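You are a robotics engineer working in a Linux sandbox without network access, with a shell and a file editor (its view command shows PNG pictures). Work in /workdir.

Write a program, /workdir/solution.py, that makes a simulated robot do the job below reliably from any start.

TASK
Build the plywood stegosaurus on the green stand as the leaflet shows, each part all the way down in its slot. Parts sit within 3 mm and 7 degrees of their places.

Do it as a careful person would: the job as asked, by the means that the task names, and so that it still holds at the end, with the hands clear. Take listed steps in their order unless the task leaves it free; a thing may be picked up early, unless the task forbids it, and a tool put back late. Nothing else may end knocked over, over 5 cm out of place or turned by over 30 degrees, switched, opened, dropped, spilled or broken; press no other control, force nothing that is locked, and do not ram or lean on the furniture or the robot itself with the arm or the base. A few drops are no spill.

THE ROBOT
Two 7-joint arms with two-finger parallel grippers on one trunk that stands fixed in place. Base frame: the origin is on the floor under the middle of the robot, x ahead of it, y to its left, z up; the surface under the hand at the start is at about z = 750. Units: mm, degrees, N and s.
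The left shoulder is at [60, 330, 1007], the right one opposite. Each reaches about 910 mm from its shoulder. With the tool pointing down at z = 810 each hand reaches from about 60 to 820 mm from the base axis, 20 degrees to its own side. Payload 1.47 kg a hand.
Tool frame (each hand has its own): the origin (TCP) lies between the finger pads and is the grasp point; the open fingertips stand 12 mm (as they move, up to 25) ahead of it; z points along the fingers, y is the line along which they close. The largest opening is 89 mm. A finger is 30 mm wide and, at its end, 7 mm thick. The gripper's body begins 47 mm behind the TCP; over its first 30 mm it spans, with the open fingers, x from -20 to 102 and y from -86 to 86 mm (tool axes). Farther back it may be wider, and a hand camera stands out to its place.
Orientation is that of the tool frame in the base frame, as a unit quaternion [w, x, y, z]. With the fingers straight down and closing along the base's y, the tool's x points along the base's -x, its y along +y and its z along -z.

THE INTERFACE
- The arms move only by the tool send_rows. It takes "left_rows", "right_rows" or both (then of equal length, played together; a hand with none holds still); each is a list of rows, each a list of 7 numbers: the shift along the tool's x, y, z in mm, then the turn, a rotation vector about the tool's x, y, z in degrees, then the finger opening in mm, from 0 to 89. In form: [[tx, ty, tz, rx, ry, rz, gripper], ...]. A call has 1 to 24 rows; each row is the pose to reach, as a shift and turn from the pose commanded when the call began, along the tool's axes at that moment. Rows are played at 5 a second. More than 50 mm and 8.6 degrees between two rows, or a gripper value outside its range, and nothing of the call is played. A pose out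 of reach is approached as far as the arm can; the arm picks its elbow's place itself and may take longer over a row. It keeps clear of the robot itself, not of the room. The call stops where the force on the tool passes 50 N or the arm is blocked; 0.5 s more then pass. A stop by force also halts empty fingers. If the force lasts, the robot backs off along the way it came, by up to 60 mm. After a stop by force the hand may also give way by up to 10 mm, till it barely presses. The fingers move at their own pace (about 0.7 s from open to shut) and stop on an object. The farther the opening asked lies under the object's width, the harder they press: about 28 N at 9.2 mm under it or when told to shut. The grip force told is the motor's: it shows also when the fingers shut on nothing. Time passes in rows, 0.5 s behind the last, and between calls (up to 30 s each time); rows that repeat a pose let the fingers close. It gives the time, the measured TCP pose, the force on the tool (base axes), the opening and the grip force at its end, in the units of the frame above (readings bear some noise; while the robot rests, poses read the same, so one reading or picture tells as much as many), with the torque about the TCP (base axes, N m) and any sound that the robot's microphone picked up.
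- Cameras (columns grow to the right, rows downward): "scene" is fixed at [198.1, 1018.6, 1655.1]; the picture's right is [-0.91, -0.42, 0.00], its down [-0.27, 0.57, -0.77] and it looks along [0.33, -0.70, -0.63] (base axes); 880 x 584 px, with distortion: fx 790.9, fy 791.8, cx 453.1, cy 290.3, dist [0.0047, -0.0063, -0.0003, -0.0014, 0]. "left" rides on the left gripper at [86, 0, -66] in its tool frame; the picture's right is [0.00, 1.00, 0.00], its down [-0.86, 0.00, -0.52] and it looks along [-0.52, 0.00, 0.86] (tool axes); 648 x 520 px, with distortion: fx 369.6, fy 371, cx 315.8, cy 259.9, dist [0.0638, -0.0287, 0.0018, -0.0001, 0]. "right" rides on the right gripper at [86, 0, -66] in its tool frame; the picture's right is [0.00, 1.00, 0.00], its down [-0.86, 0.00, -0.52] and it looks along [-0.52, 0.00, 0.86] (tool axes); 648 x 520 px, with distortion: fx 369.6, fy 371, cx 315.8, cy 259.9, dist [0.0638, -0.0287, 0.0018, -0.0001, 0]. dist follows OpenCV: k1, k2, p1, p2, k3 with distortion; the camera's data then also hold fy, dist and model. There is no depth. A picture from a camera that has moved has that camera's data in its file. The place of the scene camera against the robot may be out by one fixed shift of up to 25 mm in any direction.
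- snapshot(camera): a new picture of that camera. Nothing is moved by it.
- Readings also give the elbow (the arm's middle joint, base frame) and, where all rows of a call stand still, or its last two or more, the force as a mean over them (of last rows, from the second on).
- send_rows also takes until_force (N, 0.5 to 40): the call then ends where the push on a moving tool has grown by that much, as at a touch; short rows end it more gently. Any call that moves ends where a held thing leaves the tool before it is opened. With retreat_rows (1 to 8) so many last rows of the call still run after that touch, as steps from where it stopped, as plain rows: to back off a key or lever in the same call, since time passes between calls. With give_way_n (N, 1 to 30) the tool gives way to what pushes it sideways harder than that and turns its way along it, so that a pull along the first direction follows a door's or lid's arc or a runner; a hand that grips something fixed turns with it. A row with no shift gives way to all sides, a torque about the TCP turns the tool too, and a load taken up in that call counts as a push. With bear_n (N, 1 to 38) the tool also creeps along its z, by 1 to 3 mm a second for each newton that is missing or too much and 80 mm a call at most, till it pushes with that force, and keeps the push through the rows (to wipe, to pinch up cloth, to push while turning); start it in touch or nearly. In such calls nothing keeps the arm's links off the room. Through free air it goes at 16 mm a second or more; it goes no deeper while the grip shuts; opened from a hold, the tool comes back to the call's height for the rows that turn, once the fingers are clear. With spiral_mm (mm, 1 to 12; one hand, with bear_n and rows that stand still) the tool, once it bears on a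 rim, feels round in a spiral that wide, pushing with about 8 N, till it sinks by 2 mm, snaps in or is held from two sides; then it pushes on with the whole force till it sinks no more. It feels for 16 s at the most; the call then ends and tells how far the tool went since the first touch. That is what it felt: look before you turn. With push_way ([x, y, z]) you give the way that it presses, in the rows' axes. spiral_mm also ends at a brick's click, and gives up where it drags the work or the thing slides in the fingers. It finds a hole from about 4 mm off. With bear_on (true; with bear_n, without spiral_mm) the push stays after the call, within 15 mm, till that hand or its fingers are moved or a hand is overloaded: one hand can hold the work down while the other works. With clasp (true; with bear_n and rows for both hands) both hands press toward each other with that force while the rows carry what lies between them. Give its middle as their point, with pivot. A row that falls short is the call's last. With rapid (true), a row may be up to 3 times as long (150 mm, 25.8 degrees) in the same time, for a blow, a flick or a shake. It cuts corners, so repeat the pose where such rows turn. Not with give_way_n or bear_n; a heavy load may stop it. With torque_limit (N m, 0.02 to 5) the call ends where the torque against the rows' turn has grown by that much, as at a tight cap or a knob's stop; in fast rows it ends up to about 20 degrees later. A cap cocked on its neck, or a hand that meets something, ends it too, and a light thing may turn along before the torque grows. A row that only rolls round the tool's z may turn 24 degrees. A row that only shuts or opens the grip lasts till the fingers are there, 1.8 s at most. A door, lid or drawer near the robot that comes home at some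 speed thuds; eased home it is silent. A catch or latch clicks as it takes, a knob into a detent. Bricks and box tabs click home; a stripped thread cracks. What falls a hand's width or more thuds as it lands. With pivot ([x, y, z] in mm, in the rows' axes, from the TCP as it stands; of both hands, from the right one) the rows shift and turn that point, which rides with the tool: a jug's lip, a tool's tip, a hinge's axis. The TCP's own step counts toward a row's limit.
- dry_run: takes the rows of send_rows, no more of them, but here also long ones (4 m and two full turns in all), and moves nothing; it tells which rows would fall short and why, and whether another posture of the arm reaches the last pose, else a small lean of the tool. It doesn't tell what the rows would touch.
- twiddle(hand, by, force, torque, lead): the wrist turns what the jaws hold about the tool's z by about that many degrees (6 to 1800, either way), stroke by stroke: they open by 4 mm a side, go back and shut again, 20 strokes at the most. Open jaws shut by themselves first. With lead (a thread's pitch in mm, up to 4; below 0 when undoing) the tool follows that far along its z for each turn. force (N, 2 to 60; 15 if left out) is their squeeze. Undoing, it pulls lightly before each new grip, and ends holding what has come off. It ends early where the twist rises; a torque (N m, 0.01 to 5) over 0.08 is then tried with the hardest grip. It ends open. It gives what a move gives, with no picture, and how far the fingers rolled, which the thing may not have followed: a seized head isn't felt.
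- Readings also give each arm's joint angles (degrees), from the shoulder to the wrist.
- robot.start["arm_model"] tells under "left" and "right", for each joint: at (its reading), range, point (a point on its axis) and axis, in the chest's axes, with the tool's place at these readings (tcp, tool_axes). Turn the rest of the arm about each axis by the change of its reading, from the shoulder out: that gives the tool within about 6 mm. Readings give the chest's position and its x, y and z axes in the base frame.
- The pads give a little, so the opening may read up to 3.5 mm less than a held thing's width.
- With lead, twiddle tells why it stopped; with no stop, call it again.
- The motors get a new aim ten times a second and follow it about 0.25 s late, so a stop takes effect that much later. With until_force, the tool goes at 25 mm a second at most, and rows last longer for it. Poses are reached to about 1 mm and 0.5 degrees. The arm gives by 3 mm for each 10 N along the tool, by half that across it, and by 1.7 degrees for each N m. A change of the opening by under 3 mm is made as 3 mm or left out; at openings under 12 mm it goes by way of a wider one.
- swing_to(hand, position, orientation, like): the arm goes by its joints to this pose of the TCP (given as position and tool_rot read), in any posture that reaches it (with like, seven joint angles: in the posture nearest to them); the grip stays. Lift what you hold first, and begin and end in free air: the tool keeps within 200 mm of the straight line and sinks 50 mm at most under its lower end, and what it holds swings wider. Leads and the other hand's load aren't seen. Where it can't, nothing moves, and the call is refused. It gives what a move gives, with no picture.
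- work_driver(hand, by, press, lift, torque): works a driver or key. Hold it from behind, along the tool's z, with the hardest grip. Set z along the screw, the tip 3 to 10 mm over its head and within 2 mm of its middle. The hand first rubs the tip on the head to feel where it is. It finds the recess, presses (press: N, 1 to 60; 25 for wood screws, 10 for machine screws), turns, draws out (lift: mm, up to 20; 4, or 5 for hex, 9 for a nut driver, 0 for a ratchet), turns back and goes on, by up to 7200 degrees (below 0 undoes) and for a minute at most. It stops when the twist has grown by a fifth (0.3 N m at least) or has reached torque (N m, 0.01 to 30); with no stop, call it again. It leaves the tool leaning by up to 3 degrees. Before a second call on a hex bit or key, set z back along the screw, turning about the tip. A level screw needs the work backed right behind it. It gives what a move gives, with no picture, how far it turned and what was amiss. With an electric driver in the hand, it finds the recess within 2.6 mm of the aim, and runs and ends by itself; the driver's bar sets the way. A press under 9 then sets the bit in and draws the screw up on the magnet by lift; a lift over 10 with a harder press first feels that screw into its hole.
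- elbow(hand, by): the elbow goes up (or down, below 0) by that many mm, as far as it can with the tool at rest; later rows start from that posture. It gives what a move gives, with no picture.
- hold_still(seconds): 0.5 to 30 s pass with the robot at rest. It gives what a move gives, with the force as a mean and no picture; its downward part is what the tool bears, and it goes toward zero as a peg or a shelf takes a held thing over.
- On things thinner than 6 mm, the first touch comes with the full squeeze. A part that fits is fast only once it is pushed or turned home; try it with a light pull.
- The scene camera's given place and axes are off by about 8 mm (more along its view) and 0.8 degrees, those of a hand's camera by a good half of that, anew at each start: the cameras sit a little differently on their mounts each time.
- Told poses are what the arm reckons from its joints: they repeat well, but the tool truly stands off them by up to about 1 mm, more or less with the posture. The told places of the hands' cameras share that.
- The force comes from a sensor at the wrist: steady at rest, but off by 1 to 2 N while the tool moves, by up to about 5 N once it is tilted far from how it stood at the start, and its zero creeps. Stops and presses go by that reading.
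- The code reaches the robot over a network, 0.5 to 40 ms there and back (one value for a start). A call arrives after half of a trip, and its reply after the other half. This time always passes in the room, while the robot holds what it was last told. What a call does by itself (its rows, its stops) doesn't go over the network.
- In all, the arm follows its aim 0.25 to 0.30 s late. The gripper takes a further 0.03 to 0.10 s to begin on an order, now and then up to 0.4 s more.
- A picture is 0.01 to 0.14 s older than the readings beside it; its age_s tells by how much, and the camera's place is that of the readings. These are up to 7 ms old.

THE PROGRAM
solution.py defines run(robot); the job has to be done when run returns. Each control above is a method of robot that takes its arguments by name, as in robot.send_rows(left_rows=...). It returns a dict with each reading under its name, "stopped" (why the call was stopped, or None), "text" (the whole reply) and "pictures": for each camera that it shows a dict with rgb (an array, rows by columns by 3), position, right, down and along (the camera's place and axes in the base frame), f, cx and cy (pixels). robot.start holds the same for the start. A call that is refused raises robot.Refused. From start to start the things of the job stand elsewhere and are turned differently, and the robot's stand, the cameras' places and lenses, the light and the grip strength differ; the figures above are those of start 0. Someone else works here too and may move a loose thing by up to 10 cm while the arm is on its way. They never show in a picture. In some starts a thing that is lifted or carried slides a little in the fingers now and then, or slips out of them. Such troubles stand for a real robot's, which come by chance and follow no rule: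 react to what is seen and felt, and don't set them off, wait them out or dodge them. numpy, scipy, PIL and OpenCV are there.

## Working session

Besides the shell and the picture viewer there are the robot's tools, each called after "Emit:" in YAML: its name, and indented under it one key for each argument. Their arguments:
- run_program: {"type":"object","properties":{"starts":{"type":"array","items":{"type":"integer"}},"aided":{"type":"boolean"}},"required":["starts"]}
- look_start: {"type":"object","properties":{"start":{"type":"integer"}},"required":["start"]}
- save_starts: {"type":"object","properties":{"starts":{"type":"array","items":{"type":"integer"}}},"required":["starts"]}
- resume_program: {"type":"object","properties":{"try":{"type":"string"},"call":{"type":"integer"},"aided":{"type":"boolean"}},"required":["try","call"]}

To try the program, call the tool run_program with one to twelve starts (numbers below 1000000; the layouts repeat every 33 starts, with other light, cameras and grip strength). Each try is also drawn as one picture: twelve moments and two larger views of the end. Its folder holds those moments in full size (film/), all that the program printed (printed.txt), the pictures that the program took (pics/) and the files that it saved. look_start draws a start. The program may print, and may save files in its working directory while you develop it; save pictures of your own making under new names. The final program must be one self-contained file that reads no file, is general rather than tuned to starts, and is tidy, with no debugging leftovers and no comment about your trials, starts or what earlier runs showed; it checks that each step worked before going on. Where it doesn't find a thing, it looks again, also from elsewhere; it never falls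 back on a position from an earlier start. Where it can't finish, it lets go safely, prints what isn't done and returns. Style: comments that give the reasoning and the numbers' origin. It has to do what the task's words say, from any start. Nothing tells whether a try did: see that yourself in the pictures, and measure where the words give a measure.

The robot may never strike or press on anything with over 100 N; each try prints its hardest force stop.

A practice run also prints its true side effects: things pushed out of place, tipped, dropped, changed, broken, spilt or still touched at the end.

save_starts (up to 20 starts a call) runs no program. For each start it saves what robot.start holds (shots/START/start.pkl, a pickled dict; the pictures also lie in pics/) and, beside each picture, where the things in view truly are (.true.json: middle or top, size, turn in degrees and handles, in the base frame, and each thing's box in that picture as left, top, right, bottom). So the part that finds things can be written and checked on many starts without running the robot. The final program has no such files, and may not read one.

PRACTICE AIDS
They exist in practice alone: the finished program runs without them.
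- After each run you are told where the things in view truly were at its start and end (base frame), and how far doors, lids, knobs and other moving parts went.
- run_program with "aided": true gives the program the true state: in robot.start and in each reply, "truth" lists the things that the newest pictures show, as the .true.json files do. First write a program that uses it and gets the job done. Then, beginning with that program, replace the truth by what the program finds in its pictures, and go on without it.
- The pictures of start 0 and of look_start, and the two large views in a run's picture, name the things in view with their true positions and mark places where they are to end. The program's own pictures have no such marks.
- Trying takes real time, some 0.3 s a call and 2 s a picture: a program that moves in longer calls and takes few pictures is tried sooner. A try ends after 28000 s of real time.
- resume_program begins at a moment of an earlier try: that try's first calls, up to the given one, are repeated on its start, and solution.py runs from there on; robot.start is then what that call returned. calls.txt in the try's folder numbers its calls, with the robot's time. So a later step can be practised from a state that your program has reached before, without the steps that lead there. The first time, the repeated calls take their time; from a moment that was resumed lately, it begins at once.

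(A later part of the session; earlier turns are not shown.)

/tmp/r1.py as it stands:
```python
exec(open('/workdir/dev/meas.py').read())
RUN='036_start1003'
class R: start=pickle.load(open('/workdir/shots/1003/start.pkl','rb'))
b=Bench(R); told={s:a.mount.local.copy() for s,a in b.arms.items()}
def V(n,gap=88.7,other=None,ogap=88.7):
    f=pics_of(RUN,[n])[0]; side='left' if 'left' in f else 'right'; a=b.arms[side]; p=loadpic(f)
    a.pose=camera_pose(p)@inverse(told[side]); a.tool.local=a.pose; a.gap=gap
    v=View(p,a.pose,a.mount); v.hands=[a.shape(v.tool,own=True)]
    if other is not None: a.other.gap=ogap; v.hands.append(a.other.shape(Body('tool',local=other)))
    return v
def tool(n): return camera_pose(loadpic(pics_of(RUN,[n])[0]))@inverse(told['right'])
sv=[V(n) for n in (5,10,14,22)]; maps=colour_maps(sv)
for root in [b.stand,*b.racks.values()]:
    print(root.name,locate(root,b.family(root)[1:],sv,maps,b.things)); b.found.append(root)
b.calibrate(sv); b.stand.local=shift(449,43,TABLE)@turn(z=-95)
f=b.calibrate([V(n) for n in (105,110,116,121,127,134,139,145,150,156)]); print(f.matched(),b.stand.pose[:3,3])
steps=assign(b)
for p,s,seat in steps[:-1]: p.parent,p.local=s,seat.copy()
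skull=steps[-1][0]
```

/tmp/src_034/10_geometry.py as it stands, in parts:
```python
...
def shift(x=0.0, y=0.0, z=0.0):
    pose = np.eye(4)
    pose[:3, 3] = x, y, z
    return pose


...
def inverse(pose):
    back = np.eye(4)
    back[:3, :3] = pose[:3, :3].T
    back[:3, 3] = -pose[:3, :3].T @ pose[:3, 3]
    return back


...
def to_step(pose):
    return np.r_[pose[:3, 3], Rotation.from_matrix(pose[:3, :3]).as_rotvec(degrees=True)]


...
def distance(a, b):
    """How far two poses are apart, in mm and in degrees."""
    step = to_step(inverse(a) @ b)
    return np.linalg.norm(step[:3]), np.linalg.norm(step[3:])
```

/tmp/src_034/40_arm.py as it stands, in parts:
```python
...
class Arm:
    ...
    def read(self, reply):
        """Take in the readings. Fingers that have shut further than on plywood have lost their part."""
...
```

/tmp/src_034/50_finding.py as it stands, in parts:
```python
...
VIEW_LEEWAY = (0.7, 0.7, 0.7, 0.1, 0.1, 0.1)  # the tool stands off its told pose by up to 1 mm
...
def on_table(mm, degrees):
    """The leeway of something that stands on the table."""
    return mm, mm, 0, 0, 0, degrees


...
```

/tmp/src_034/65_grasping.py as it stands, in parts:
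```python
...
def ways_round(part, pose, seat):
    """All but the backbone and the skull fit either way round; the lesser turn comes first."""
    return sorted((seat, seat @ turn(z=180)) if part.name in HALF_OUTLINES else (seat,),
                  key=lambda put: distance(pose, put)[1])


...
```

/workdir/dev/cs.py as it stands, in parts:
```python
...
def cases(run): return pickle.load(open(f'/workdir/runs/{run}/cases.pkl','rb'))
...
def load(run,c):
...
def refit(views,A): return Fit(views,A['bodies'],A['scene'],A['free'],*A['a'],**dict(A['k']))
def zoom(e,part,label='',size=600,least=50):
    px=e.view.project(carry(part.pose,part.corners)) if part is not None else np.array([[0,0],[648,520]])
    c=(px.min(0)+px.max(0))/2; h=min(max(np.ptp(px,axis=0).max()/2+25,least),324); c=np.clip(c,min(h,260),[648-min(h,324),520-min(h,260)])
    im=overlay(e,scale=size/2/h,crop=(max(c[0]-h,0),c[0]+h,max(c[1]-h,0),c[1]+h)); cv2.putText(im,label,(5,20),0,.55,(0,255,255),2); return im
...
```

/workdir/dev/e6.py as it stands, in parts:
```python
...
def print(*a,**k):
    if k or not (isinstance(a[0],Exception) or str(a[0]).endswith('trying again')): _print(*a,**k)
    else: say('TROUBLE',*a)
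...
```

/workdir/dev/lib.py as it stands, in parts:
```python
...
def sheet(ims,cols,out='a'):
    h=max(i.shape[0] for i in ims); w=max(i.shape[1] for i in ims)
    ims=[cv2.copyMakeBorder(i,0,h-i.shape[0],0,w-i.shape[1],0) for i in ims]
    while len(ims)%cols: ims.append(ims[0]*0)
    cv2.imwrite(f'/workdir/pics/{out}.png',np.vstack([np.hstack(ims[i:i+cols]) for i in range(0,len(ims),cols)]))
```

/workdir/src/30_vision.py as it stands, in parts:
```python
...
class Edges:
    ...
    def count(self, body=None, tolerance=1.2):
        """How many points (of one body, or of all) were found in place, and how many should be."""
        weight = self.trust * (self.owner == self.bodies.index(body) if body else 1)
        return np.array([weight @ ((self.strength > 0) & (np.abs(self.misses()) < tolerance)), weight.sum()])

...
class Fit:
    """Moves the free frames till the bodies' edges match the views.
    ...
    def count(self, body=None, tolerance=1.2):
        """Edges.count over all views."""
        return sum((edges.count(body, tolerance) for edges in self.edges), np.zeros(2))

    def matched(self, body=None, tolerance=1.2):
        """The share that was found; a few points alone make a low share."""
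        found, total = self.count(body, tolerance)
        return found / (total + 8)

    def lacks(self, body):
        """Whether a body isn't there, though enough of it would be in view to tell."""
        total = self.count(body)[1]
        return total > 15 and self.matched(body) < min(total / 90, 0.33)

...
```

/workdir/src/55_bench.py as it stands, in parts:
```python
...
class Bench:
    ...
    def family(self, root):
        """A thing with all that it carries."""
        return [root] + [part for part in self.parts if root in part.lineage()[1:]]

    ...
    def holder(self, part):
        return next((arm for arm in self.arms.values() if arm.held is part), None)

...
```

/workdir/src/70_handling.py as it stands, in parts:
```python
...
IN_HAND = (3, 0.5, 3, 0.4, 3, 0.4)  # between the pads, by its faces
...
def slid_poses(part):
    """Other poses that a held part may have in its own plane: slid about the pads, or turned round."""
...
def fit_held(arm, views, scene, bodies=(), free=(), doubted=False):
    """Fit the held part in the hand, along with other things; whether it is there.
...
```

```bash
cd /workdir && cat src/55_bench.py src/30_vision.py; cat dev/meas.py
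```

```text
# ----------------------------------------------------------------------------------------------
# The bench: what is known to be where, and looking at it
# ----------------------------------------------------------------------------------------------

# Views of the whole table from 430 mm away: hand, spot looked at, bearing and elevation.
SURVEYS = [[("left", 620, 380, 180, 88), ("right", 620, -230, 180, 88),
            ("left", 640, 120, 170, 70), ("right", 680, -30, 195, 62)],
           [("left", 480, 420, 180, 75), ("right", 480, -300, 180, 75),
            ("left", 430, 150, 110, 72), ("right", 430, -50, 250, 72),
            ("left", 700, 480, 200, 65), ("right", 700, -330, 160, 65)]]
WELL_MATCHED = 0.5  # a share of the edges: shadows cost up to 0.4, and chance alone gives less than that


class Bench:
    """Both arms and everything on the table."""

    def __init__(self, robot):
        self.arms = {side: Arm(robot, side) for side in ("left", "right")}
        self.arms["left"].other, self.arms["right"].other = self.arms["right"], self.arms["left"]
        self.stand = Body("stand", stand_slabs())
        self.racks = {name: Body(name, slabs) for name, (slabs, _) in RACKS.items()}
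        self.parts = [Body(kind, part_slabs(kind), self.racks[name], shift(*place))
                      for name, (_, layout) in RACKS.items() for kind, *place in layout]
        self.parts.append(Body("skull", part_slabs("skull")))  # it counts as loose, and is searched for
        self.found = []  # the stand, the racks and loose parts, once their place is known
        self.leaflet = None

    def family(self, root):
        """A thing with all that it carries."""
        return [root] + [part for part in self.parts if root in part.lineage()[1:]]

    @property
    def things(self):
        return ([body for root in self.found for body in self.family(root)]
                + [arm.held for arm in self.arms.values() if arm.held])

    @property
    def obstacles(self):
        return self.things + ([self.leaflet] if self.leaflet else [])

    def holder(self, part):
        return next((arm for arm in self.arms.values() if arm.held is part), None)

    def load(self, part):
        """What rests on a part. The backbone lies on both legs, so its pose is kept against the stand."""
        spine = [body for body in self.family(self.stand) if body.name == "backbone"]
        return self.family(spine[0]) if spine and part.name in LEGS else self.family(part)[1:]

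    def nearest_arms(self, point):
        return sorted(self.arms.values(), key=lambda arm: np.linalg.norm(arm.chain.shoulder - point))

    def lose(self, part):
        """The part and its load are no longer known to be anywhere; their poses tell where to look first."""
        for each in self.family(part):
            each.put(each.pose)
        self.found = [root for root in self.found if root is not part]

    def go(self, arm, goal):
        """Take a hand to a pose, clear of all that is known."""
        if not travel(arm, lambda: [goal], self.obstacles):
            raise Failed(f"the {arm.side} hand didn't get through")

    def view_from(self, arm, poses):
        """A picture from the first of these poses that can be got to, or None. Shut fingers hide much."""
        if not travel(arm, poses, self.obstacles):
            return None
        arm.set_fingers(arm.opening if arm.held else WIDE_OPEN)
        return arm.look()

    def views_from_above(self, spots):
        """Pictures for one list of SURVEYS."""
        views = []
        for side, x, y, bearing, elevation in spots:
            poses = [self.arms[side].aimed((x, y, TABLE), 430, bearing + off, elevation) for off in (0, 20, -20)]
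            views.append(self.view_from(self.arms[side], lambda: poses))
        return [view for view in views if view]

    def survey(self, wanted):
        """Find the stand or racks from high up; what is missed is looked for from elsewhere."""
        views = []
        for spots in SURVEYS:
            views += self.views_from_above(spots)
            maps = colour_maps(views)
            for root in list(wanted):
                loads = [self.load(root)] + [[]] * (root is self.stand)  # the model may have been upset
                if any(locate(root, load, views, maps, self.things) for load in loads):
                    wanted.remove(root)
                    self.found += [root] * (root not in self.found)
            if not wanted:
                return views
        raise Failed(f"the {wanted[0].name} can't be found")

    def viewpoints(self, arm, points, choices):
        """Clear tool poses for these choices (see Arm.aimed); first those that show most points."""
        space, target, poor = Space(arm, self.obstacles), points.mean(0), []
        space = space if arm.held else space.opened(WIDE_OPEN)
        screens = [body for body in self.things if body is not arm.held]
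        screens.append(arm.other.shape(Body("tool", local=arm.other.pose)))
        for choice in choices:
            pose = arm.aimed(target, *choice)
            joints = arm.chain.solve(pose)
            if (joints is not None and space.to_things(pose) > ROOM + 12
                    and space.to_arms(pose, joints) > ROOM_BETWEEN_HANDS + 12):
                eye = (pose @ arm.mount.local)[:3, 3]
                far = cast(eye, unit(points - eye), screens)[0]
                shown = np.mean(far > np.linalg.norm(points - eye, axis=1) - 8)
                if shown > 0.7:
                    yield pose
                else:
                    poor.append((shown, pose))
        yield from (pose for _, pose in sorted(poor, key=lambda view: -view[0]))

    def look_at(self, arm, points, choices):
        """A picture that shows these points, or None."""
        return self.view_from(arm, lambda: self.viewpoints(arm, points, choices))

    def check(self, root, view, slack=6):
        """Follow a thing that may have shifted a little. If it isn't there, it is sought: False."""
        fit = Fit([view] if view else [], self.family(root), self.things,
                  {root: on_table(slack, slack / 3)}, (2 * slack, slack, 4, 2), spacing=5)
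        if fit.matched(tolerance=1.8) > WELL_MATCHED:
            return True
        fit.undo()
        self.survey([root])
        return False

    def update(self, views):
        """Bring the stand and the racks up to date, which shift by a little as they are worked on."""
        free = {root: on_table(2, 0.7) for root in self.found if root not in self.parts}
        free.update({view.tool: VIEW_LEEWAY for view in views})
        Fit(views, self.things, [], free, (8, 4, 2), spacing=6)

    def calibrate(self, views):
        """Fit the cameras' mounts, which sit off their told places, along with the things seen."""
        free = {root: on_table(10, 3) for root in self.found}
        free.update({view.tool: VIEW_LEEWAY for view in views})
        free.update({arm.mount: MOUNT_LEEWAY for arm in self.arms.values()})
        return Fit(views, self.things, [], free, (12, 7, 4, 2), spacing=6)

    def calibration_views(self):
        """The bare stand from all round: only turning the hand shows where its camera sits."""
        views, spots = [], carry(self.stand.pose, [(x, 0, 20) for x in (-LEGS_AT, 0, LEGS_AT)])
        for side, sign in (("left", 1), ("right", -1)):
            for away, bearing, elevation, roll in ((230, 0, 60, 180), (250, 90, 35, 180), (230, 150, 50, 180),
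                                                   (250, -80, 65, 180), (330, 120, 85, 0)):
                choices = [(away, sign * (bearing + off), elevation + up, roll)
                           for up in (0, 10) for off in (0, 20, -20, 40, -40)]
                views.append(self.look_at(self.arms[side], spots, choices))
            self.go(self.arms[side], resting_pose(self.arms[side]))
        return [view for view in views if view]
# ----------------------------------------------------------------------------------------------
# Vision: the edges of the shapes are laid over a picture and shifted till they match it
# ----------------------------------------------------------------------------------------------

# Log colours are compared as brightness and two hues. Hue counts threefold: shade leaves it alone.
TONES = np.array([[1 / 3, 1 / 3, 1 / 3], [2.1, 0.0, -2.1], [-1.2, 2.4, -1.2]]).T
UPRIGHT_SHADE = 0.65  # an upright face is this much darker (log) than a level one ...
SHADE_RANGE = 0.5  # ... give or take this, by where the light comes from
EDGE_NOISE = 1.0  # px; generous, since the errors of neighbouring samples go together
GAMMA = 2.2  # as in sRGB; a blurred edge lies midway in light, not in pixel values


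def camera_pose(picture):
    return from_axes(picture["position"], [picture[axis] for axis in ("right", "down", "along")])


class View:
    """A hand camera's picture, freed of distortion, with the frames that it hangs on.

    told is the tool's pose by the arm's own reckoning, tool where the fit finds it to have been,
    mount the camera on it, and hands are the bodies of the robot that may hide something.
    """

    def __init__(self, picture, told, mount):
        self.told, self.tool, self.mount, self.hands = told, Body("tool", local=told), mount, []
        self.focal = np.array([picture["f"], picture.get("fy", picture["f"])], float)
        self.centre = np.array([picture["cx"], picture["cy"]], float)
        lens = np.array([[self.focal[0], 0, self.centre[0]], [0, self.focal[1], self.centre[1]],
                         [0, 0, 1]])
        self.size = np.array(picture["rgb"].shape[1::-1])
        maps = cv2.initUndistortRectifyMap(lens, np.array(picture.get("dist", [0.0] * 5), float),
                                           None, lens, tuple(self.size), cv2.CV_32FC1)
        self.rgb = cv2.remap(picture["rgb"], *maps, cv2.INTER_CUBIC, borderMode=cv2.BORDER_REPLICATE)
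        self.valid = ((maps[0] > 4) & (maps[0] < self.size[0] - 5)
                      & (maps[1] > 4) & (maps[1] < self.size[1] - 5))

    def enter(self):
        """The camera's pose; one mount serves all views of an arm, so it is hung on this one."""
        self.mount.parent = self.tool
        return self.mount.pose

    def tones(self):
        """The picture as brightness and hues; the offset keeps the grain of dark places down."""
        return cv2.blur(np.log(self.rgb.astype(np.float32) + 8) @ TONES.astype(np.float32), (3, 3))

    def pixels(self, seen):
        """Where points in the camera's frame show."""
        return seen[..., :2] / np.maximum(seen[..., 2:], 1.0) * self.focal + self.centre

    def project(self, points):
        return self.pixels(carry(inverse(self.enter()), points))

    def rays(self, pixels):
        flat = (pixels - self.centre) / self.focal
        return unit(np.c_[flat, np.ones(len(flat))]) @ self.enter()[:3, :3].T

    def shows(self, pixels):
        whole = np.clip(np.rint(pixels), 0, self.size - 1).astype(int)
        return self.valid[whole[..., 1], whole[..., 0]]


def sample(image, pixels):
    pixels = pixels.astype(np.float32)
    return cv2.remap(image, pixels[..., 0], pixels[..., 1], cv2.INTER_LINEAR,
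                     borderMode=cv2.BORDER_REPLICATE)


def lit_as_seen(view, tones, pixels, surfaces):
    """Expected tones, with each surface as bright as the picture shows most of it to be.

    In the shade, plywood may be lighter or darker than its rim or the rack behind it.
    """
    if tones.size:
        excess = sample(view.tones, pixels)[..., 0] - tones[..., 0]
        excess -= np.median(excess)
        for surface in np.unique(surfaces):
            on = surfaces == surface
            tones[on, 0] += np.clip(np.median(excess[on]), -SHADE_RANGE, SHADE_RANGE) * on.sum() / (on.sum() + 1)
    return tones


class Edges:
    """Points along the edges of some bodies that a view should show, with the step in colour."""

    def __init__(self, view, bodies, scene, spacing=4.0):
        self.view, self.bodies = view, list(bodies)
        camera = view.enter()
        owner, local, tangent = self.spread(camera, spacing)
        self.owner, self.local = owner, local
        seen = self.seen()
        pixels = view.pixels(seen)
        across = unit((view.pixels(seen + 0.1 * tangent) - pixels)[:, ::-1] * (1, -1))
        keep = np.flatnonzero((seen[:, 2] > 30) & view.shows(pixels))

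        # Seven rays a point: is it hidden, and how far does one even surface show on each side?
        offsets = np.array([-3.0, -1.7, -0.7, 0.0, 0.7, 1.7, 3.0])
        probes = pixels[keep, None] + offsets[:, None] * across[keep, None]
        others = [body for body in scene if body not in self.bodies]
        far, met, paint, normal = cast(camera[:3, 3], view.rays(probes.reshape(-1, 2)),
                                       self.bodies + others + view.hands)
        far, met, paint, upright = (a.reshape(-1, 7) for a in (far, met, paint, 1 - np.clip(normal[:, 2], 0, 1)))
        tone = (LOG_PAINTS[paint] - UPRIGHT_SHADE * upright[..., None]) @ TONES
        even, wide = (np.abs(tone[:, pair] - tone[:, [2, 4]]).max((1, 2)) < 0.12 for pair in ([1, 5], [0, 6]))
        depth = np.linalg.norm(seen[keep], axis=1)
        good = ((far[:, 3] > depth - 0.5) & (far[:, [2, 4]].min(1) < depth + 8) & even
                & (paint != PAINT["hand"]).all(1))
        sides = np.flatnonzero(good)[:, None], np.where(wide[good, None], (0, 6), (1, 5))
        surfaces = (met * len(PAINTS) + paint) * 3 + np.rint(2 * upright)
        step = np.diff(lit_as_seen(view, tone[sides], probes[sides], surfaces[sides]), axis=1)[:, 0]
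        clear = np.linalg.norm(step, axis=1) > 0.22
        keep, self.step = keep[good][clear], step[clear]
        self.owner, self.local, self.across = owner[keep], local[keep], across[keep]
        # A faint edge may be lost in a shadow, and a close neighbour blurs into it.
        self.trust = np.minimum(np.linalg.norm(self.step, axis=1) / 0.6, 1) * np.where(wide[good][clear], 1, 0.5)
        self.found = self.strength = None

    def spread(self, camera, spacing):
        """Points so many pixels apart along all edges: their body, place on it and direction."""
        owners, places, tangents = [np.zeros(0, int)], [np.zeros((0, 3))], [np.zeros((0, 3))]
        for number, body in enumerate(self.bodies):
            for slab in body.slabs:
                frame = inverse(camera) @ body.pose @ slab.frame
                starts, ends = slab.edges_facing(inverse(frame)[:3, 3])
                a, b = carry(frame, starts), carry(frame, ends)
                length = np.linalg.norm(self.view.pixels(b) - self.view.pixels(a), axis=1)
                length = np.clip(length, 1e-6, 1000)
                counts = np.where(length > 4, np.ceil((length - 3.9) / spacing), 0).astype(int)
                edge = np.repeat(np.arange(len(counts)), counts)
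                index = np.arange(len(edge)) - np.repeat(np.cumsum(counts) - counts, counts)
                share = 0.5 + (index - (counts[edge] - 1) / 2) * spacing / length[edge]
                owners.append(np.full(len(edge), number))
                places.append(carry(slab.frame, starts[edge] + (ends - starts)[edge] * share[:, None]))
                tangents.append(unit(b - a)[edge])
        return np.concatenate(owners), np.vstack(places), np.vstack(tangents)

    def seen(self):
        """The points in the camera's frame, with the bodies where they are now thought to be."""
        back = inverse(self.view.enter())
        poses = np.array([back @ body.pose for body in self.bodies])[self.owner]
        return np.einsum("nij,nj->ni", poses[:, :3, :3], self.local) + poses[:, :3, 3]

    def likeness(self, steps):
        """0 to 1: how well measured colour steps (..., point, 3) agree with the expected ones."""
        size = np.linalg.norm(self.step, axis=1)
        along = np.maximum((steps * self.step).sum(-1) / size, 0)
        agreement = along ** 2 / ((steps ** 2).sum(-1) + 1e-4)
        return agreement * np.tanh(along / (0.5 * size))

    def search(self, reach):
        """Look up to so many pixels across each edge for the best matching colour step."""
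        self.strength, self.found = np.zeros(len(self.owner)), np.zeros((len(self.owner), 2))
        if not len(self.owner):
            return
        pixels = self.view.pixels(self.seen())
        offsets = np.arange(-reach - 4, reach + 4.1, 0.5)
        line = pixels + offsets[:, None, None] * self.across
        along = self.across[:, ::-1] * (1, -1)
        image = self.view.rgb.astype(np.float32)
        strip = sum(sample(image, line + k * along) for k in (-1.2, 0, 1.2)) / 3
        tones = np.log(strip + 8) @ TONES
        likeness = self.likeness(tones[8:] - tones[:-8])[4:-4]

        # The edge lies where the light changes fastest from the one colour to the other.
        light = cv2.GaussianBlur((strip / 255) ** GAMMA, (1, 7), 1.2)
        change = unit(light[8:] - light[:-8])[4:-4]
        slope = light[2:] - light[:-2]
        before, here, after = ((slope[7 + k:len(slope) - 7 + k] * change).sum(-1) for k in (-1, 0, 1))
        offsets = offsets[8:-8]
        merit = likeness * (here >= before) * (here > after) * (here > 0)
        best = (merit * (1 - 0.4 * (offsets[:, None] / reach) ** 2)).argmax(0), np.arange(len(pixels))
        bend = np.minimum(before[best] + after[best] - 2 * here[best], -1e-9)
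        offset = offsets[best[0]] + 0.5 * np.clip((before[best] - after[best]) / (2 * bend), -1, 1)
        self.found = pixels + offset[:, None] * self.across
        self.strength = np.where(merit[best] > 0.2, merit[best], 0.0)

    def misses(self):
        return ((self.view.pixels(self.seen()) - self.found) * self.across).sum(1)

    def count(self, body=None, tolerance=1.2):
        """How many points (of one body, or of all) were found in place, and how many should be."""
        weight = self.trust * (self.owner == self.bodies.index(body) if body else 1)
        return np.array([weight @ ((self.strength > 0) & (np.abs(self.misses()) < tolerance)), weight.sum()])

    def slopes(self, frame):
        """How the misses change with a small step (mm, degrees) of a frame, in its own axes."""
        seen, camera = self.seen(), self.view.enter()
        moved = np.array([frame in body.lineage() for body in self.bodies], float)[self.owner]
        moved -= frame in self.view.mount.lineage()
        scaled = self.across * self.view.focal / seen[:, 2:]
        push = np.c_[scaled, -(scaled * seen[:, :2]).sum(1) / seen[:, 2]] * moved[:, None]
        into = inverse(frame.pose) @ camera
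        push = push @ into[:3, :3].T
        return np.c_[push, np.radians(np.cross(carry(into, seen), push))]


class Fit:
    """Moves the free frames till the bodies' edges match the views.

    free maps each frame to how far it may be off (three shifts and three turns in its own axes,
    0 for none). The search across the edges narrows from round to round, by reaches (px).
    """

    def __init__(self, views, bodies, scene, free, reaches=(8, 4, 2), spacing=4.0):
        self.frames = list(free)
        self.before = [frame.local.copy() for frame in self.frames]
        self.leeway = np.maximum(np.concatenate([free[frame] for frame in self.frames] + [[]]), 1e-4)
        for reach in reaches:
            self.edges = [Edges(view, bodies, scene, spacing) for view in views]
            for edges in self.edges:
                edges.search(reach)
            for width in (0.6, 0.4, 0.3, 0.25) if self.frames else ():
                self.improve(max(width * reach, 0.6))

    def improve(self, width):
        """One Gauss-Newton step; edge points that miss by much more than width (px) drop out."""
        offsets = [to_step(inverse(old) @ frame.local) for old, frame in zip(self.before, self.frames)]
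        self.normal = np.diag(self.leeway ** -2.0)
        pull = self.normal @ np.concatenate(offsets)
        for edges in self.edges:
            misses = edges.misses()
            weight = edges.strength * edges.trust / (1 + (misses / width) ** 2) ** 2 / EDGE_NOISE ** 2
            slopes = np.hstack([edges.slopes(frame) for frame in self.frames])
            self.normal += slopes.T @ (slopes * weight[:, None])
            pull += slopes.T @ (weight * misses)
        steps = -np.linalg.solve(self.normal, pull).reshape(-1, 6)
        for frame, step in zip(self.frames, steps):
            frame.local = frame.local @ from_step(step)

    def count(self, body=None, tolerance=1.2):
        """Edges.count over all views."""
        return sum((edges.count(body, tolerance) for edges in self.edges), np.zeros(2))

    def matched(self, body=None, tolerance=1.2):
        """The share that was found; a few points alone make a low share."""
        found, total = self.count(body, tolerance)
        return found / (total + 8)

    def lacks(self, body):
        """Whether a body isn't there, though enough of it would be in view to tell."""
        total = self.count(body)[1]
        return total > 15 and self.matched(body) < min(total / 90, 0.33)

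    def undo(self):
        for frame, old in zip(self.frames, self.before):
            frame.local = old.copy()
"""exec: measure(run, picture numbers or None for the last four, stand (x,y,yaw)) -> independent fit of each part to its seat"""
exec(open('/workdir/dev/lib.py').read())
import json,os
def jview(f):
    p=json.load(open(f[:-4]+'.json')); p['rgb']=cv2.imread(f)[:,:,::-1].copy()
    side='left' if 'left' in f else 'right'
    local=from_axes((86,0,-66),[(0,1,0),(-.857,0,-.515),(-.515,0,.857)])
    v=View(p,camera_pose(p)@inverse(local),Body('mount',local=local))
    v.hands=[Body('hand',[box(*s,'hand') for s in hand_boxes(88.7)[1:]+(-2,2,-2,2,-2,2)],v.tool)]
    return v
def model(x,y,yaw,upto=99):
    stand=Body('stand',stand_slabs(),local=shift(x,y,TABLE)@turn(z=yaw)); parts=[]
    for kind,on,seat in leaflet_steps()[:upto]: parts.append(Body(kind,part_slabs(kind),stand if on is None else parts[on],seat))
    return stand,parts
def pics_of(run,ns=None):
    fs=sorted(glob.glob(f'/workdir/runs/{run}/pics/*.png'),key=lambda f:int(os.path.basename(f).split('_')[0]))
    return fs[-4:] if ns is None else [f for f in fs if int(os.path.basename(f).split('_')[0]) in ns]
def measure(run,ns,place):
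    views=[jview(f) for f in pics_of(run,ns)]; stand,parts=model(*place); seats=[p.pose for p in parts]
    for lee,reach in (((5,5,8,.6,.6,.6),(20,12,8,4)),((2,2,3,.3,.3,.3),(6,3,2))):
        Fit(views,[stand]+parts,[],{v.tool:lee for v in views},reach)
    free={**{v.tool:(2,2,3,.3,.3,.3) for v in views},**{p:(2,2,3,3,3,3) for p in parts}}
    fit=Fit(views,[stand]+parts,[],free,(10,6,3,2))
    out=[]
    for p,s in zip(parts,seats):
        mid=(p.corners.min(0)+p.corners.max(0))/2
        out.append((p.name,np.linalg.norm(carry(p.pose,mid)-carry(s,mid)),distance(s,p.pose)[1],fit.matched(p),to_step(inverse(s)@p.pose)))
    return out,fit,views,stand,parts
```

```bash
cd /workdir && export OMP_NUM_THREADS=1 && cat > /tmp/c1.py <<'E'
exec(open('/tmp/r3.py').read().split('ims=[]')[0])
import time
ims=[]
for l,r in ((1078,1080),(1083,1085),(1186,1188),(1247,1249)):
    for name,doubt in (('true',0),('true',1),('as used',0),('as used',1)):
        own=V(r,15); w=V(l,other=own.told,ogap=15); views=[w,own]; arm.pose=own.told; arm.tool.local=own.told
        start=true if name=='true' else inverse(own.told)@shift(z=20)@seat
        skull.local=start.copy(); skull.parent=arm.tool; keep=b.stand.local.copy(); t=time.process_time()
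        ok=fit_held(arm,views,b.things,b.family(b.stand),{b.stand:on_table(2,.5)},bool(doubt))
        print(l,name,doubt,ok,to_step(inverse(true)@skull.local),'%.1fs'%(time.process_time()-t)); b.stand.local=keep
E
python3 /tmp/c1.py
```

```text
stand True
bone rack True
plate rack True
holder True
0.906819847995449 [449.87  44.14 750.  ]
grip [   0.    0.    8.    0.   10. -180.] 0
1078 true 0 True [ 0.01 -0.79  0.75  0.11 -0.47 -0.22] 1.2s
1078 true 1 True [ 0.02 -0.8   0.71  0.11 -0.53 -0.21] 7.4s
1078 as used 0 True [-0.16 -0.94  1.62 -0.14  1.33 -0.02] 7.4s
1078 as used 1 True [-0.16 -0.94  1.62 -0.14  1.33 -0.02] 7.4s
1083 true 0 True [ 0.01 -0.79  0.74  0.11 -0.42 -0.22] 1.2s
1083 true 1 True [ 0.   -0.8   0.69  0.11 -0.47 -0.2 ] 7.4s
1083 as used 0 True [-0.21 -0.77  1.66  0.33  1.67 -0.19] 7.2s
1083 as used 1 True [-0.21 -0.77  1.66  0.33  1.67 -0.19] 7.2s
1186 true 0 True [-0.04 -0.78  0.78  0.12 -0.26 -0.19] 1.1s
1186 true 1 True [-0.06 -0.8   0.75  0.14 -0.24 -0.16] 6.8s
1186 as used 0 True [-0.62 -0.96  5.35  0.17 10.14  0.17] 1.1s
1186 as used 1 True [ 0.07 -0.89  0.41  0.09 -1.19 -0.02] 7.0s
1247 true 0 True [ 0.   -0.8   1.04  0.13 -0.27 -0.17] 7.5s
1247 true 1 True [ 0.   -0.8   1.04  0.13 -0.27 -0.17] 7.5s
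1247 as used 0 True [-0.05 -1.18  0.98 -0.48 -0.1   0.33] 6.9s
1247 as used 1 True [-0.05 -1.18  0.98 -0.48 -0.1   0.33] 6.9s
```

```bash
cd /workdir; export OMP_NUM_THREADS=1; cat dev/dump.py; cat dev/harness.py | head -60; cat dev/e6.py dev/e7.py dev/e9.py; ls runs | tail -60 | tr '\n' ' '; ls runs/03[2-4]*/cases.pkl
```

```text
# ---- dev: record the state before each fit, so that vision can be tried offline
CASES=[]; THE={}
_look=Arm.look
def _lk(s):
    v=_look(s); v.note=(s.side,len(REC.log),s.gap,s.other.pose.copy(),s.other.gap); return v
Arm.look=_lk
_binit=Bench.__init__
def _bi(s,r): _binit(s,r); THE['b']=s
Bench.__init__=_bi
def _ident(b,views,x):
    if x is None: return None
    if x is b.stand: return ('stand',)
    if x is b.leaflet: return ('leaflet',)
    for n,r in b.racks.items():
        if x is r: return ('rack',n)
    for i,p in enumerate(b.parts):
        if x is p: return ('part',i)
    for n,a in b.arms.items():
        if x is a.tool: return ('tool',n)
        if x is a.mount: return ('mount',n)
    for i,v in enumerate(views):
        if x is v.tool: return ('view',i)
    return ('other',x.name)
def dump_case(who,views,**k):
    b=THE['b']; I=lambda x:_ident(b,views,x)
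    if CASES and CASES[-1]['n']==len(REC.log) and CASES[-1]['who']==who and who!='seek': return
    conv=lambda v: I(v) if isinstance(v,Body) else [conv(x) for x in v] if isinstance(v,list) else {I(a):c for a,c in v.items()} if isinstance(v,dict) else v
    CASES.append(dict(who=who,n=len(REC.log),bodies={I(x):(I(x.parent),x.local.copy()) for x in [b.stand,*b.racks.values(),*b.parts]},
        found=conv(b.found),leaflet=b.leaflet and (b.leaflet.local.copy(),b.leaflet.corners[:,0].max()-210),
        arms={n:(a.pose.copy(),a.joints.copy(),a.gap,I(a.held),a.mount.local.copy()) for n,a in b.arms.items()},
        views=[(v.note,v.told.copy(),v.tool.local.copy()) for v in views],args={a:conv(c) for a,c in k.items()}))
_F0=Fit.__init__
def _f2(s,views,bodies,scene,free,*a,**k):
    import sys
    f=sys._getframe(1)
    while f.f_code.co_name in('_f','_fi'): f=f.f_back
    if f.f_code.co_name not in('seek','locate','locate_leaflet'): dump_case(f.f_code.co_name,views,bodies=list(bodies),scene=list(scene),free=dict(free),a=a,k=tuple(k.items()))
    _F0(s,views,bodies,scene,free,*a,**k)
Fit.__init__=_f2
_seek=seek
def seek(bench,part,views,spot):
    dump_case('seek',views,part=part,spot=spot); return _seek(bench,part,views,spot)
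_cm=colour_maps
def colour_maps(views):
    dump_case('survey',views); return _cm(views)
_run=run
def run(robot):
    try: _run(robot)
    finally: pickle.dump(CASES,open('cases.pkl' if type(robot).__name__!='Replay' else os.environ['OUT'],'wb'))


import pickle, time, traceback
np.set_printoptions(precision=2,suppress=True,linewidth=200)
class Recorder:
    def __init__(s,robot):
        s.r=robot; s.start=robot.start; s.Refused=robot.Refused; s.log=[]; s.truth=None; s.skip=False; s.t=0
    def __getattr__(s,name):
        def call(**kw):
            try: out=getattr(s.r,name)(**kw)
            except s.Refused as e:
                s.log.append((name,kw,str(e))); raise
            slim=dict(out)
            if 'truth' in out: s.truth=out['truth']
            s.t=out.get('t',s.t)
            if out.get('pictures'): slim['pictures']={k:dict(v,rgb=None) for k,v in out['pictures'].items()}
            if s.skip: s.skip=False; return out
            s.log.append((name,kw,slim)); return out
        return call
REC=None
LOG=None
def say(*a): print(f'[{len(REC.log)} {REC.t:.0f}s]',*a,file=LOG,flush=True)
def P(T): return np.r_[T[:3,3],to_step(turn(z=-heading(T))@T)[3:5],heading(T)]
job=run
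def run(robot):
    global REC,LOG
    if type(robot).__name__!='Replay': LOG=open('log.txt','w')
    REC=Recorder(robot); t0=time.time(); c0=time.process_time()
    try: main(REC)
    except Exception as e: traceback.print_exc(file=LOG); print('ERROR',repr(e))
    finally:
        print('real %.0f cpu %.0f'%(time.time()-t0,time.process_time()-c0))
        if type(robot).__name__!='Replay': pickle.dump((dict(robot.start,pictures={k:dict(v,rgb=None) for k,v in robot.start.get('pictures',{}).items()}),REC.log),open('rec.pkl','wb'))


# ---- dev experiment: the whole job with logging
_F=Fit.__init__
LOUD=False
def _f(s,views,bodies,scene,free,*a,**k):
    _F(s,views,bodies,scene,free,*a,**k)
    import sys
    who=sys._getframe(1).f_code.co_name
    if who in('_fi','_f2'): who=sys._getframe(2).f_code.co_name
    if LOUD and who not in('locate','locate_leaflet') and s.frames and s.frames[-1].slabs and s.frames[-1] in bodies:
        fr,old=s.frames[-1],s.before[-1]
        if who=='check' and s.matched(tolerance=1.8)>0.7 and np.abs(to_step(inverse(old)@fr.local)).max()<1.5: return
        say('    fit',who,len(views),fr.name,to_step(inverse(old)@fr.local) if who!='seek' else P(fr.pose),'m %.2f n%d'%(s.matched(fr),s.count(fr)[1]))
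Fit.__init__=_f
def logged(name,show=lambda *a:''):
    f=globals()[name]
    def g(*a,**k):
        c=time.process_time()
        try: out=f(*a,**k)
        except Failed as e: say(' ',name,'FAILED',e); raise
        say(' ',name,show(out,*a),'cpu %.1f'%(time.process_time()-c)); return out
    globals()[name]=g
G=lambda o: o and f'{o[0].tips[:3,3]} z{o[0].tips[:3,2]} x{o[0].tips[:3,0]} w{o[0].width:.0f} lean {o[1]}'
logged('search',lambda o,b,p: f'{p.name} {P(p.pose)} n {p.pose[:3,1]} mid {p.middle}')
logged('direct_grip',lambda o,b,a,*r: f'{a.side} {G(o)}'); logged('first_grip',lambda o,b,a,*r: f'{a.side} {G(o)}')
logged('pick',lambda o,b,a,*r: f'gap {a.gap}'); logged('hand_over',lambda o,*r: f'{o.side} {o.gap}'); logged('lay_down'); logged('sight')
_pk=Fitting.peck
def _peck(S,s,e,f):
    a=S.arm; n=len(REC.log); o=_pk(S,s,e,f); L=[l for l in REC.log[n:] if l[1].get('until_force')]
    if len(L)>1 or not o: say('  PECK',a.held.name,o,f,['%.1f'%(l[2][a.side+'_position'][2]-S.tool_for(e)[2,3]) for l in L])
    return o
Fitting.peck=_peck
_lo=Fitting.lower
def _lower(S,f):
    o=_lo(S,f); say('  home' if o else '  NOTHOME',to_step(inverse(S.goal)@inverse(S.error)@S.part.pose)); return o
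Fitting.lower=_lower
_un=Fit.undo
def _undo(s):
    import sys
    f=sys._getframe(1)
    if f.f_code.co_name=='tipped': say('  dip %.1f'%f.f_locals['dip'])
    _un(s)
Fit.undo=_undo
_ss=spine_stages
def spine_stages(m,s):
    o=_ss(m,s); say('  legs off %.1f %.1f'%(o[0][1][0,3],o[1][1][0,3])); return o
logged('nudge'); logged('wriggle_out',lambda o,a,t: f'{o} {a.side} {a.joints}')
_ft=feel_to
def feel_to(a,g,f):
    o=_ft(a,g,f)
    if o>1.2: say('  feel_to short',o)
    return o
_fp=fit_part
SKIP=False
def before_step(b,part): pass
def fit_part(b,part,sup,seat):
    say('STEP',part.name); before_step(b,part)
    try: _fp(b,part,sup,seat)
    except Failed as e:
        say('GAVE UP',e)
        TRIES[part]=TRIES.get(part,0)+1
        if not SKIP or TRIES[part]<2 or part.name in('hind leg','foreleg','backbone','long rib','short rib'): raise
        if b.holder(part): lay_down(b,b.holder(part))
        GIVEN.append(part); return
    say('DONE',part.name,to_step(inverse(seat)@part.local),P(part.pose))
GIVEN=[]; TRIES={}
_ih=is_home
def is_home(p,s,t): return p in GIVEN or _ih(p,s,t)
_in=inspect
def inspect(b):
    _in(b); say('INSPECT',' '.join('%.1f/%.1f'%seat_error(p,t) for p,s,t in STEPS))
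_as=assign
def assign(b):
    global STEPS
    STEPS=_as(b); return STEPS
_print=print
def print(*a,**k):
    if k or not (isinstance(a[0],Exception) or str(a[0]).endswith('trying again')): _print(*a,**k)
    else: say('TROUBLE',*a)
def main(robot):
    global LOUD
    LOUD=True; job(robot)
    if GIVEN: _print('given up',[p.name for p in GIVEN])


# ---- dev experiment: let parts go on purpose on their way, to practise the recovery
SKIP=True
DROP={'rows':None}; RNG=None
def before_step(b,part):
    global RNG
    RNG=RNG or np.random.default_rng(int(abs(REC.start['left_position'][0])*10)+SEED)
    DROP['rows']=RNG.uniform(0.1,1) if RNG.random()<CHANCE and part not in TRIES else None
_play=Arm.play
def _pl(s,poses,**o):
    if s.held and DROP['rows'] and len(poses)>6 and not o:
        poses=poses[:24]; k=int(DROP['rows']*len(poses)); DROP['rows']=None; poses=poses[:k+3]; back=inverse(s.pose); w=s.gap+14
        rows=[[*map(float,to_step(back@p)),float(0 if i<k else w)] for i,p in enumerate(poses)]
        s.read(s.robot.send_rows(**{s.side+'_rows':rows})); say('DROP',s.held.name,s.held.middle); s.opening=w; s.set_fingers(0)
    return _play(s,poses,**o)
Arm.play=_pl
SEED=0; CHANCE=0.45
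# ---- dev experiment: miss the slot on purpose once, for parts beyond the legs
MISSED=set(); _lw=Fitting.lower
def _lw2(S,f):
    if S.support.name=='backbone' and abs(S.seat[0,3])>LEGS_AT and S.part not in MISSED and RNG.random()<0.6:
        MISSED.add(S.part); off=RNG.choice((-1,1))*RNG.uniform(1.5,2.5); ax=RNG.integers(2); say('DROP miss %.1f ax%d'%(off,ax),S.part.name)
        S.error=shift(*(off*S.support.pose[:3,ax]))@S.error
    return _lw(S,f)
Fitting.lower=_lw2
CHANCE=0.12; SEED=11; SKIP=False
023_start16 023_start17 023_start18 023_start19 023_start20 023_start21 023_start22 023_start23 023_start24 024_start24 025_start9 026_start8 027_start13 028_start9 029_start9 030_start9 031_start13 032_start21 032_start25 032_start26 032_start27 032_start28 032_start29 032_start30 032_start31 032_start32 033_start12 033_start17 033_start22 033_start28 033_start3 033_start7 034_start12 034_start22 034_start26 034_start3 034_start7 035_start1000 035_start1001 035_start990 035_start991 035_start992 035_start993 035_start994 035_start995 035_start996 035_start997 035_start998 035_start999 036_start1002 036_start1003 036_start1004 036_start1005 036_start1006 036_start1007 036_start1008 036_start1009 036_start1010 036_start1011 036_start1012 runs/032_start21/cases.pkl
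runs/032_start25/cases.pkl
runs/032_start26/cases.pkl
runs/032_start27/cases.pkl
runs/032_start28/cases.pkl
runs/032_start29/cases.pkl
runs/032_start30/cases.pkl
runs/032_start31/cases.pkl
runs/032_start32/cases.pkl
runs/033_start12/cases.pkl
runs/033_start17/cases.pkl
runs/033_start22/cases.pkl
runs/033_start28/cases.pkl
runs/033_start3/cases.pkl
runs/033_start7/cases.pkl
runs/034_start12/cases.pkl
runs/034_start22/cases.pkl
runs/034_start26/cases.pkl
runs/034_start3/cases.pkl
runs/034_start7/cases.pkl
```

```bash
cd /workdir && export OMP_NUM_THREADS=1 && cat > /tmp/c2.py <<'E'
exec(open('/workdir/dev/cs.py').read())
import time
for run in sys.argv[1:]:
    cs=[c for c in cases(run) if c['who']=='fit_held']; N=0; trig=0; cpu=0; mx=0
    for c in cs:
        res=[]
        for mode in ('old','new','doubt'):
            b,views,A=load(run,c); part=A['bodies'][-1]; arm=b.holder(part)
            if arm is None: break
            if mode=='doubt' and (len(A['bodies'])<2 or c['n']%3): continue
            start=part.local.copy(); t=time.process_time()
            if mode=='old':
                part.parent=next((v.tool for v in views if v.mount is arm.mount),arm.tool); f=refit(views,A); ok=not f.lacks(part); m=f.matched(part)
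            else:
                part.parent=arm.tool
                free={k:l for k,l in A['free'].items() if k is not part and k.name!='tool'}
                ok=fit_held(arm,views,A['scene'],A['bodies'][:-1],free,mode=='doubt')
            res.append((mode,ok,part.local.copy(),time.process_time()-t))
        if not res: continue
        N+=1; cpu+=res[1][3]; trig+=res[1][3]>3*res[0][3]; mx=max(mx,max(r[3] for r in res))
        for mode,ok,L,t in res[1:]:
            d=distance(ways_round(part,res[0][2],L)[0],res[0][2])
            if d[0]>0.7 or d[1]>1.5 or ok!=res[0][1]: print(run,c['n'],part.name,len(views),len(A['bodies']),mode,res[0][1],ok,'m %.2f'%m,to_step(inverse(res[0][2])@L),'%.1fs'%t,flush=True)
    print(run,'cases',N,'multistart',trig,'cpu %.0f max %.1f'%(cpu,mx),flush=True)
E
(python3 /tmp/c2.py 032_start21 032_start25 032_start26 032_start27 034_start12 034_start22 > /tmp/c2a.txt 2>&1 &) ; timeout 570 python3 /tmp/c2.py 032_start28 032_start29 032_start30 034_start26 034_start3 034_start7 > /tmp/c2b.txt 2>&1; cat /tmp/c2a.txt /tmp/c2b.txt
```

```text
032_start21 cases 60 multistart 2 cpu 89 max 11.4
032_start28 999 skull 1 21 new True True m 0.41 [  1.21   0.2    2.48   0.02 -12.56  -0.02] 4.0s
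032_start28 999 skull 1 21 doubt True True m 0.41 [  1.21   0.2    2.48   0.02 -12.56  -0.02] 4.0s
032_start28 cases 61 multistart 4 cpu 101 max 16.3
```

```bash
cd /workdir && export OMP_NUM_THREADS=1 && cat > /tmp/c3.py <<'E'
exec(open('/workdir/dev/cs.py').read())
run='032_start28'
cs=[c for c in cases(run) if c['who']=='fit_held' and 985<c['n']<1030]
ims=[]
for c in cs:
    b,views,A=load(run,c); part=A['bodies'][-1]; arm=b.holder(part); s=part.local.copy()
    part.parent=next((v.tool for v in views if v.mount is arm.mount),arm.tool); f=refit(views,A)
    print(c['n'],part.name,len(views),'start',to_step(s),'old',to_step(part.local),'%.2f'%f.matched(part),[e.count(part) for e in f.edges])
    if c['n']==999: ims+=[zoom(e,part,'old',size=450) for e in f.edges]
    b,views,A=load(run,c); part=A['bodies'][-1]; arm=b.holder(part); part.parent=arm.tool
    free={k:l for k,l in A['free'].items() if k is not part and k.name!='tool'}
    fit_held(arm,views,A['scene'],A['bodies'][:-1],free); f=Fit(views,A['bodies'],A['scene'],{},(2,)); print('   new',to_step(part.local),[e.count(part) for e in f.edges])
    if c['n']==999: ims+=[zoom(e,part,'new',size=450) for e in f.edges]
sheet(ims,2)
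E
python3 /tmp/c3.py; cat /tmp/c2a.txt
```

```text
999 skull 1 start [   0.     -0.     35.39 -180.     -0.     -0.  ] old [   1.92    0.12   36.41 -180.      0.03   -0.36] 0.41 [array([16.27, 31.93])]
   new [   3.14   -0.08   33.94 -178.93    0.01   19.33] [array([13., 18.])]
1005 skull 2 start [   1.91    0.14   36.41 -180.      0.04   -0.82] old [  0.45   0.21  35.78 179.93   0.09  -0.15] 0.80 [array([7.5 , 8.56]), array([37.76, 39.99])]
   new [  0.45   0.21  35.78 179.93   0.09  -0.15] [array([ 9.  , 10.49]), array([ 2.85, 39.67])]
1014 skull 2 start [  0.45   0.21  35.78 179.93   0.09  -0.15] old [  0.25   0.15  35.85 179.87   0.24   0.56] 0.80 [array([5.23, 7.95]), array([50.46, 53.24])]
   new [  0.25   0.15  35.85 179.87   0.24   0.56] [array([6.35, 9.35]), array([17.47, 53.32])]
032_start21 cases 60 multistart 2 cpu 89 max 11.4
```

View /workdir/pics/a.png

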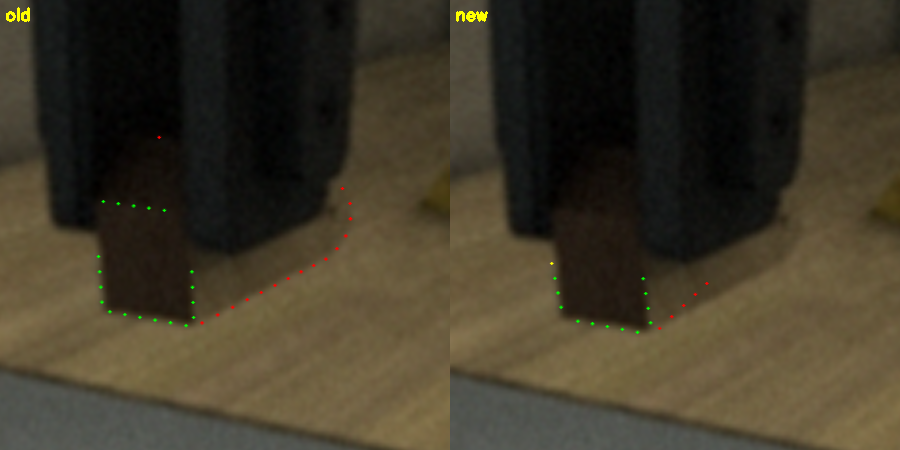

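```bash
cd /workdir && pkill -f c2.py; export OMP_NUM_THREADS=1; cat > /tmp/c4.py <<'E'
exec(open('/tmp/r3.py').read().split('ims=[]')[0])
def alts(views,part,scene,bodies,free,leeway):
    others=slid_poses(part); part.parent=views[-1].tool
    free={**free,**{v.tool:VIEW_LEEWAY for v in views},part:leeway}
    f=Fit(views,[*bodies,part],scene,free,(10,6,3,2)); cur=f.count(part),part.local.copy(); out=[]
    for pose in others:
        part.local=pose; out.append((Fit(views,[part],scene,{part:2*leeway},(9,5,2)).count(),part.local.copy()))
    return cur,out
for l,r in ((1078,1080),(1083,1085),(1186,1188),(1247,1249)):
    for name in ('true','as used'):
        own=V(r,15); w=V(l,other=own.told,ogap=15); views=[w,own]; arm.pose=own.told; arm.tool.local=own.told
        start=true if name=='true' else inverse(own.told)@shift(z=20)@seat
        skull.local=start.copy(); keep=b.stand.local.copy()
        cur,out=alts(views,skull,b.things,b.family(b.stand),{b.stand:on_table(2,.5)},np.array(IN_HAND)); b.stand.local=keep
        print(l,name,cur[0],to_step(inverse(true)@cur[1])[[0,2,4]])
        for lam in (0,.3,1):
            o=max(out,key=lambda o:o[0][0]-lam*(o[0][1]-o[0][0])); print('    ',lam,o[0],to_step(inverse(true)@o[1])[[0,2,4]])
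E
python3 /tmp/c4.py
```

```text
stand True
bone rack True
plate rack True
holder True
0.906819847995449 [449.87  44.14 750.  ]
grip [   0.    0.    8.    0.   10. -180.] 0
1078 true [50.73 56.41] [ 0.01  0.75 -0.47]
     0 [60.   79.78] [ 0.5  10.9  25.13]
     0.3 [60.   79.78] [ 0.5  10.9  25.13]
     1 [51.8 52.8] [  1.87  -4.28 -11.38]
1078 as used [51.84 71.54] [ 2.51  5.93 15.28]
     0 [50.69 55.22] [-0.45  6.73 12.43]
     0.3 [49.55 49.55] [-0.19  1.78  1.71]
     1 [49.55 49.55] [-0.19  1.78  1.71]
1083 true [49.34 55.03] [ 0.01  0.74 -0.42]
     0 [56.   64.23] [ 0.25  9.95 24.58]
     0.3 [56.   64.23] [ 0.25  9.95 24.58]
     1 [56.   64.23] [ 0.25  9.95 24.58]
1083 as used [48.   76.68] [ 2.25  5.39 14.24]
     0 [51.68 58.39] [  1.61  -3.85 -10.28]
     0.3 [50.29 52.3 ] [-0.2   1.89  1.92]
     1 [50.29 52.3 ] [-0.2   1.89  1.92]
1186 true [58.54 64.23] [-0.04  0.78 -0.26]
     0 [59.39 66.75] [ 0.03  0.53 -0.86]
     0.3 [58.77 59.03] [-0.35  1.78  2.39]
     1 [58.77 59.03] [-0.35  1.78  2.39]
1186 as used [53.87 60.28] [-0.62  5.35 10.14]
     0 [61.47 69.38] [ 0.34 10.38 24.38]
     0.3 [61.47 69.38] [ 0.34 10.38 24.38]
     1 [58.97 61.53] [ 0.17  0.28 -1.72]
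1247 true [57.68 60.96] [-0.05  0.97 -0.12]
     0 [57.27 61.56] [-0.04  0.97 -0.17]
     0.3 [57.27 61.56] [-0.04  0.97 -0.17]
     1 [56.36 59.61] [-0.04  0.99 -0.15]
1247 as used [16.32 36.83] [-8.16  5.41 -2.96]
     0 [57.33 61.55] [-0.14  0.93  0.27]
     0.3 [57.33 61.55] [-0.14  0.93  0.27]
     1 [56.97 60.22] [-0.19  0.88  0.42]
```

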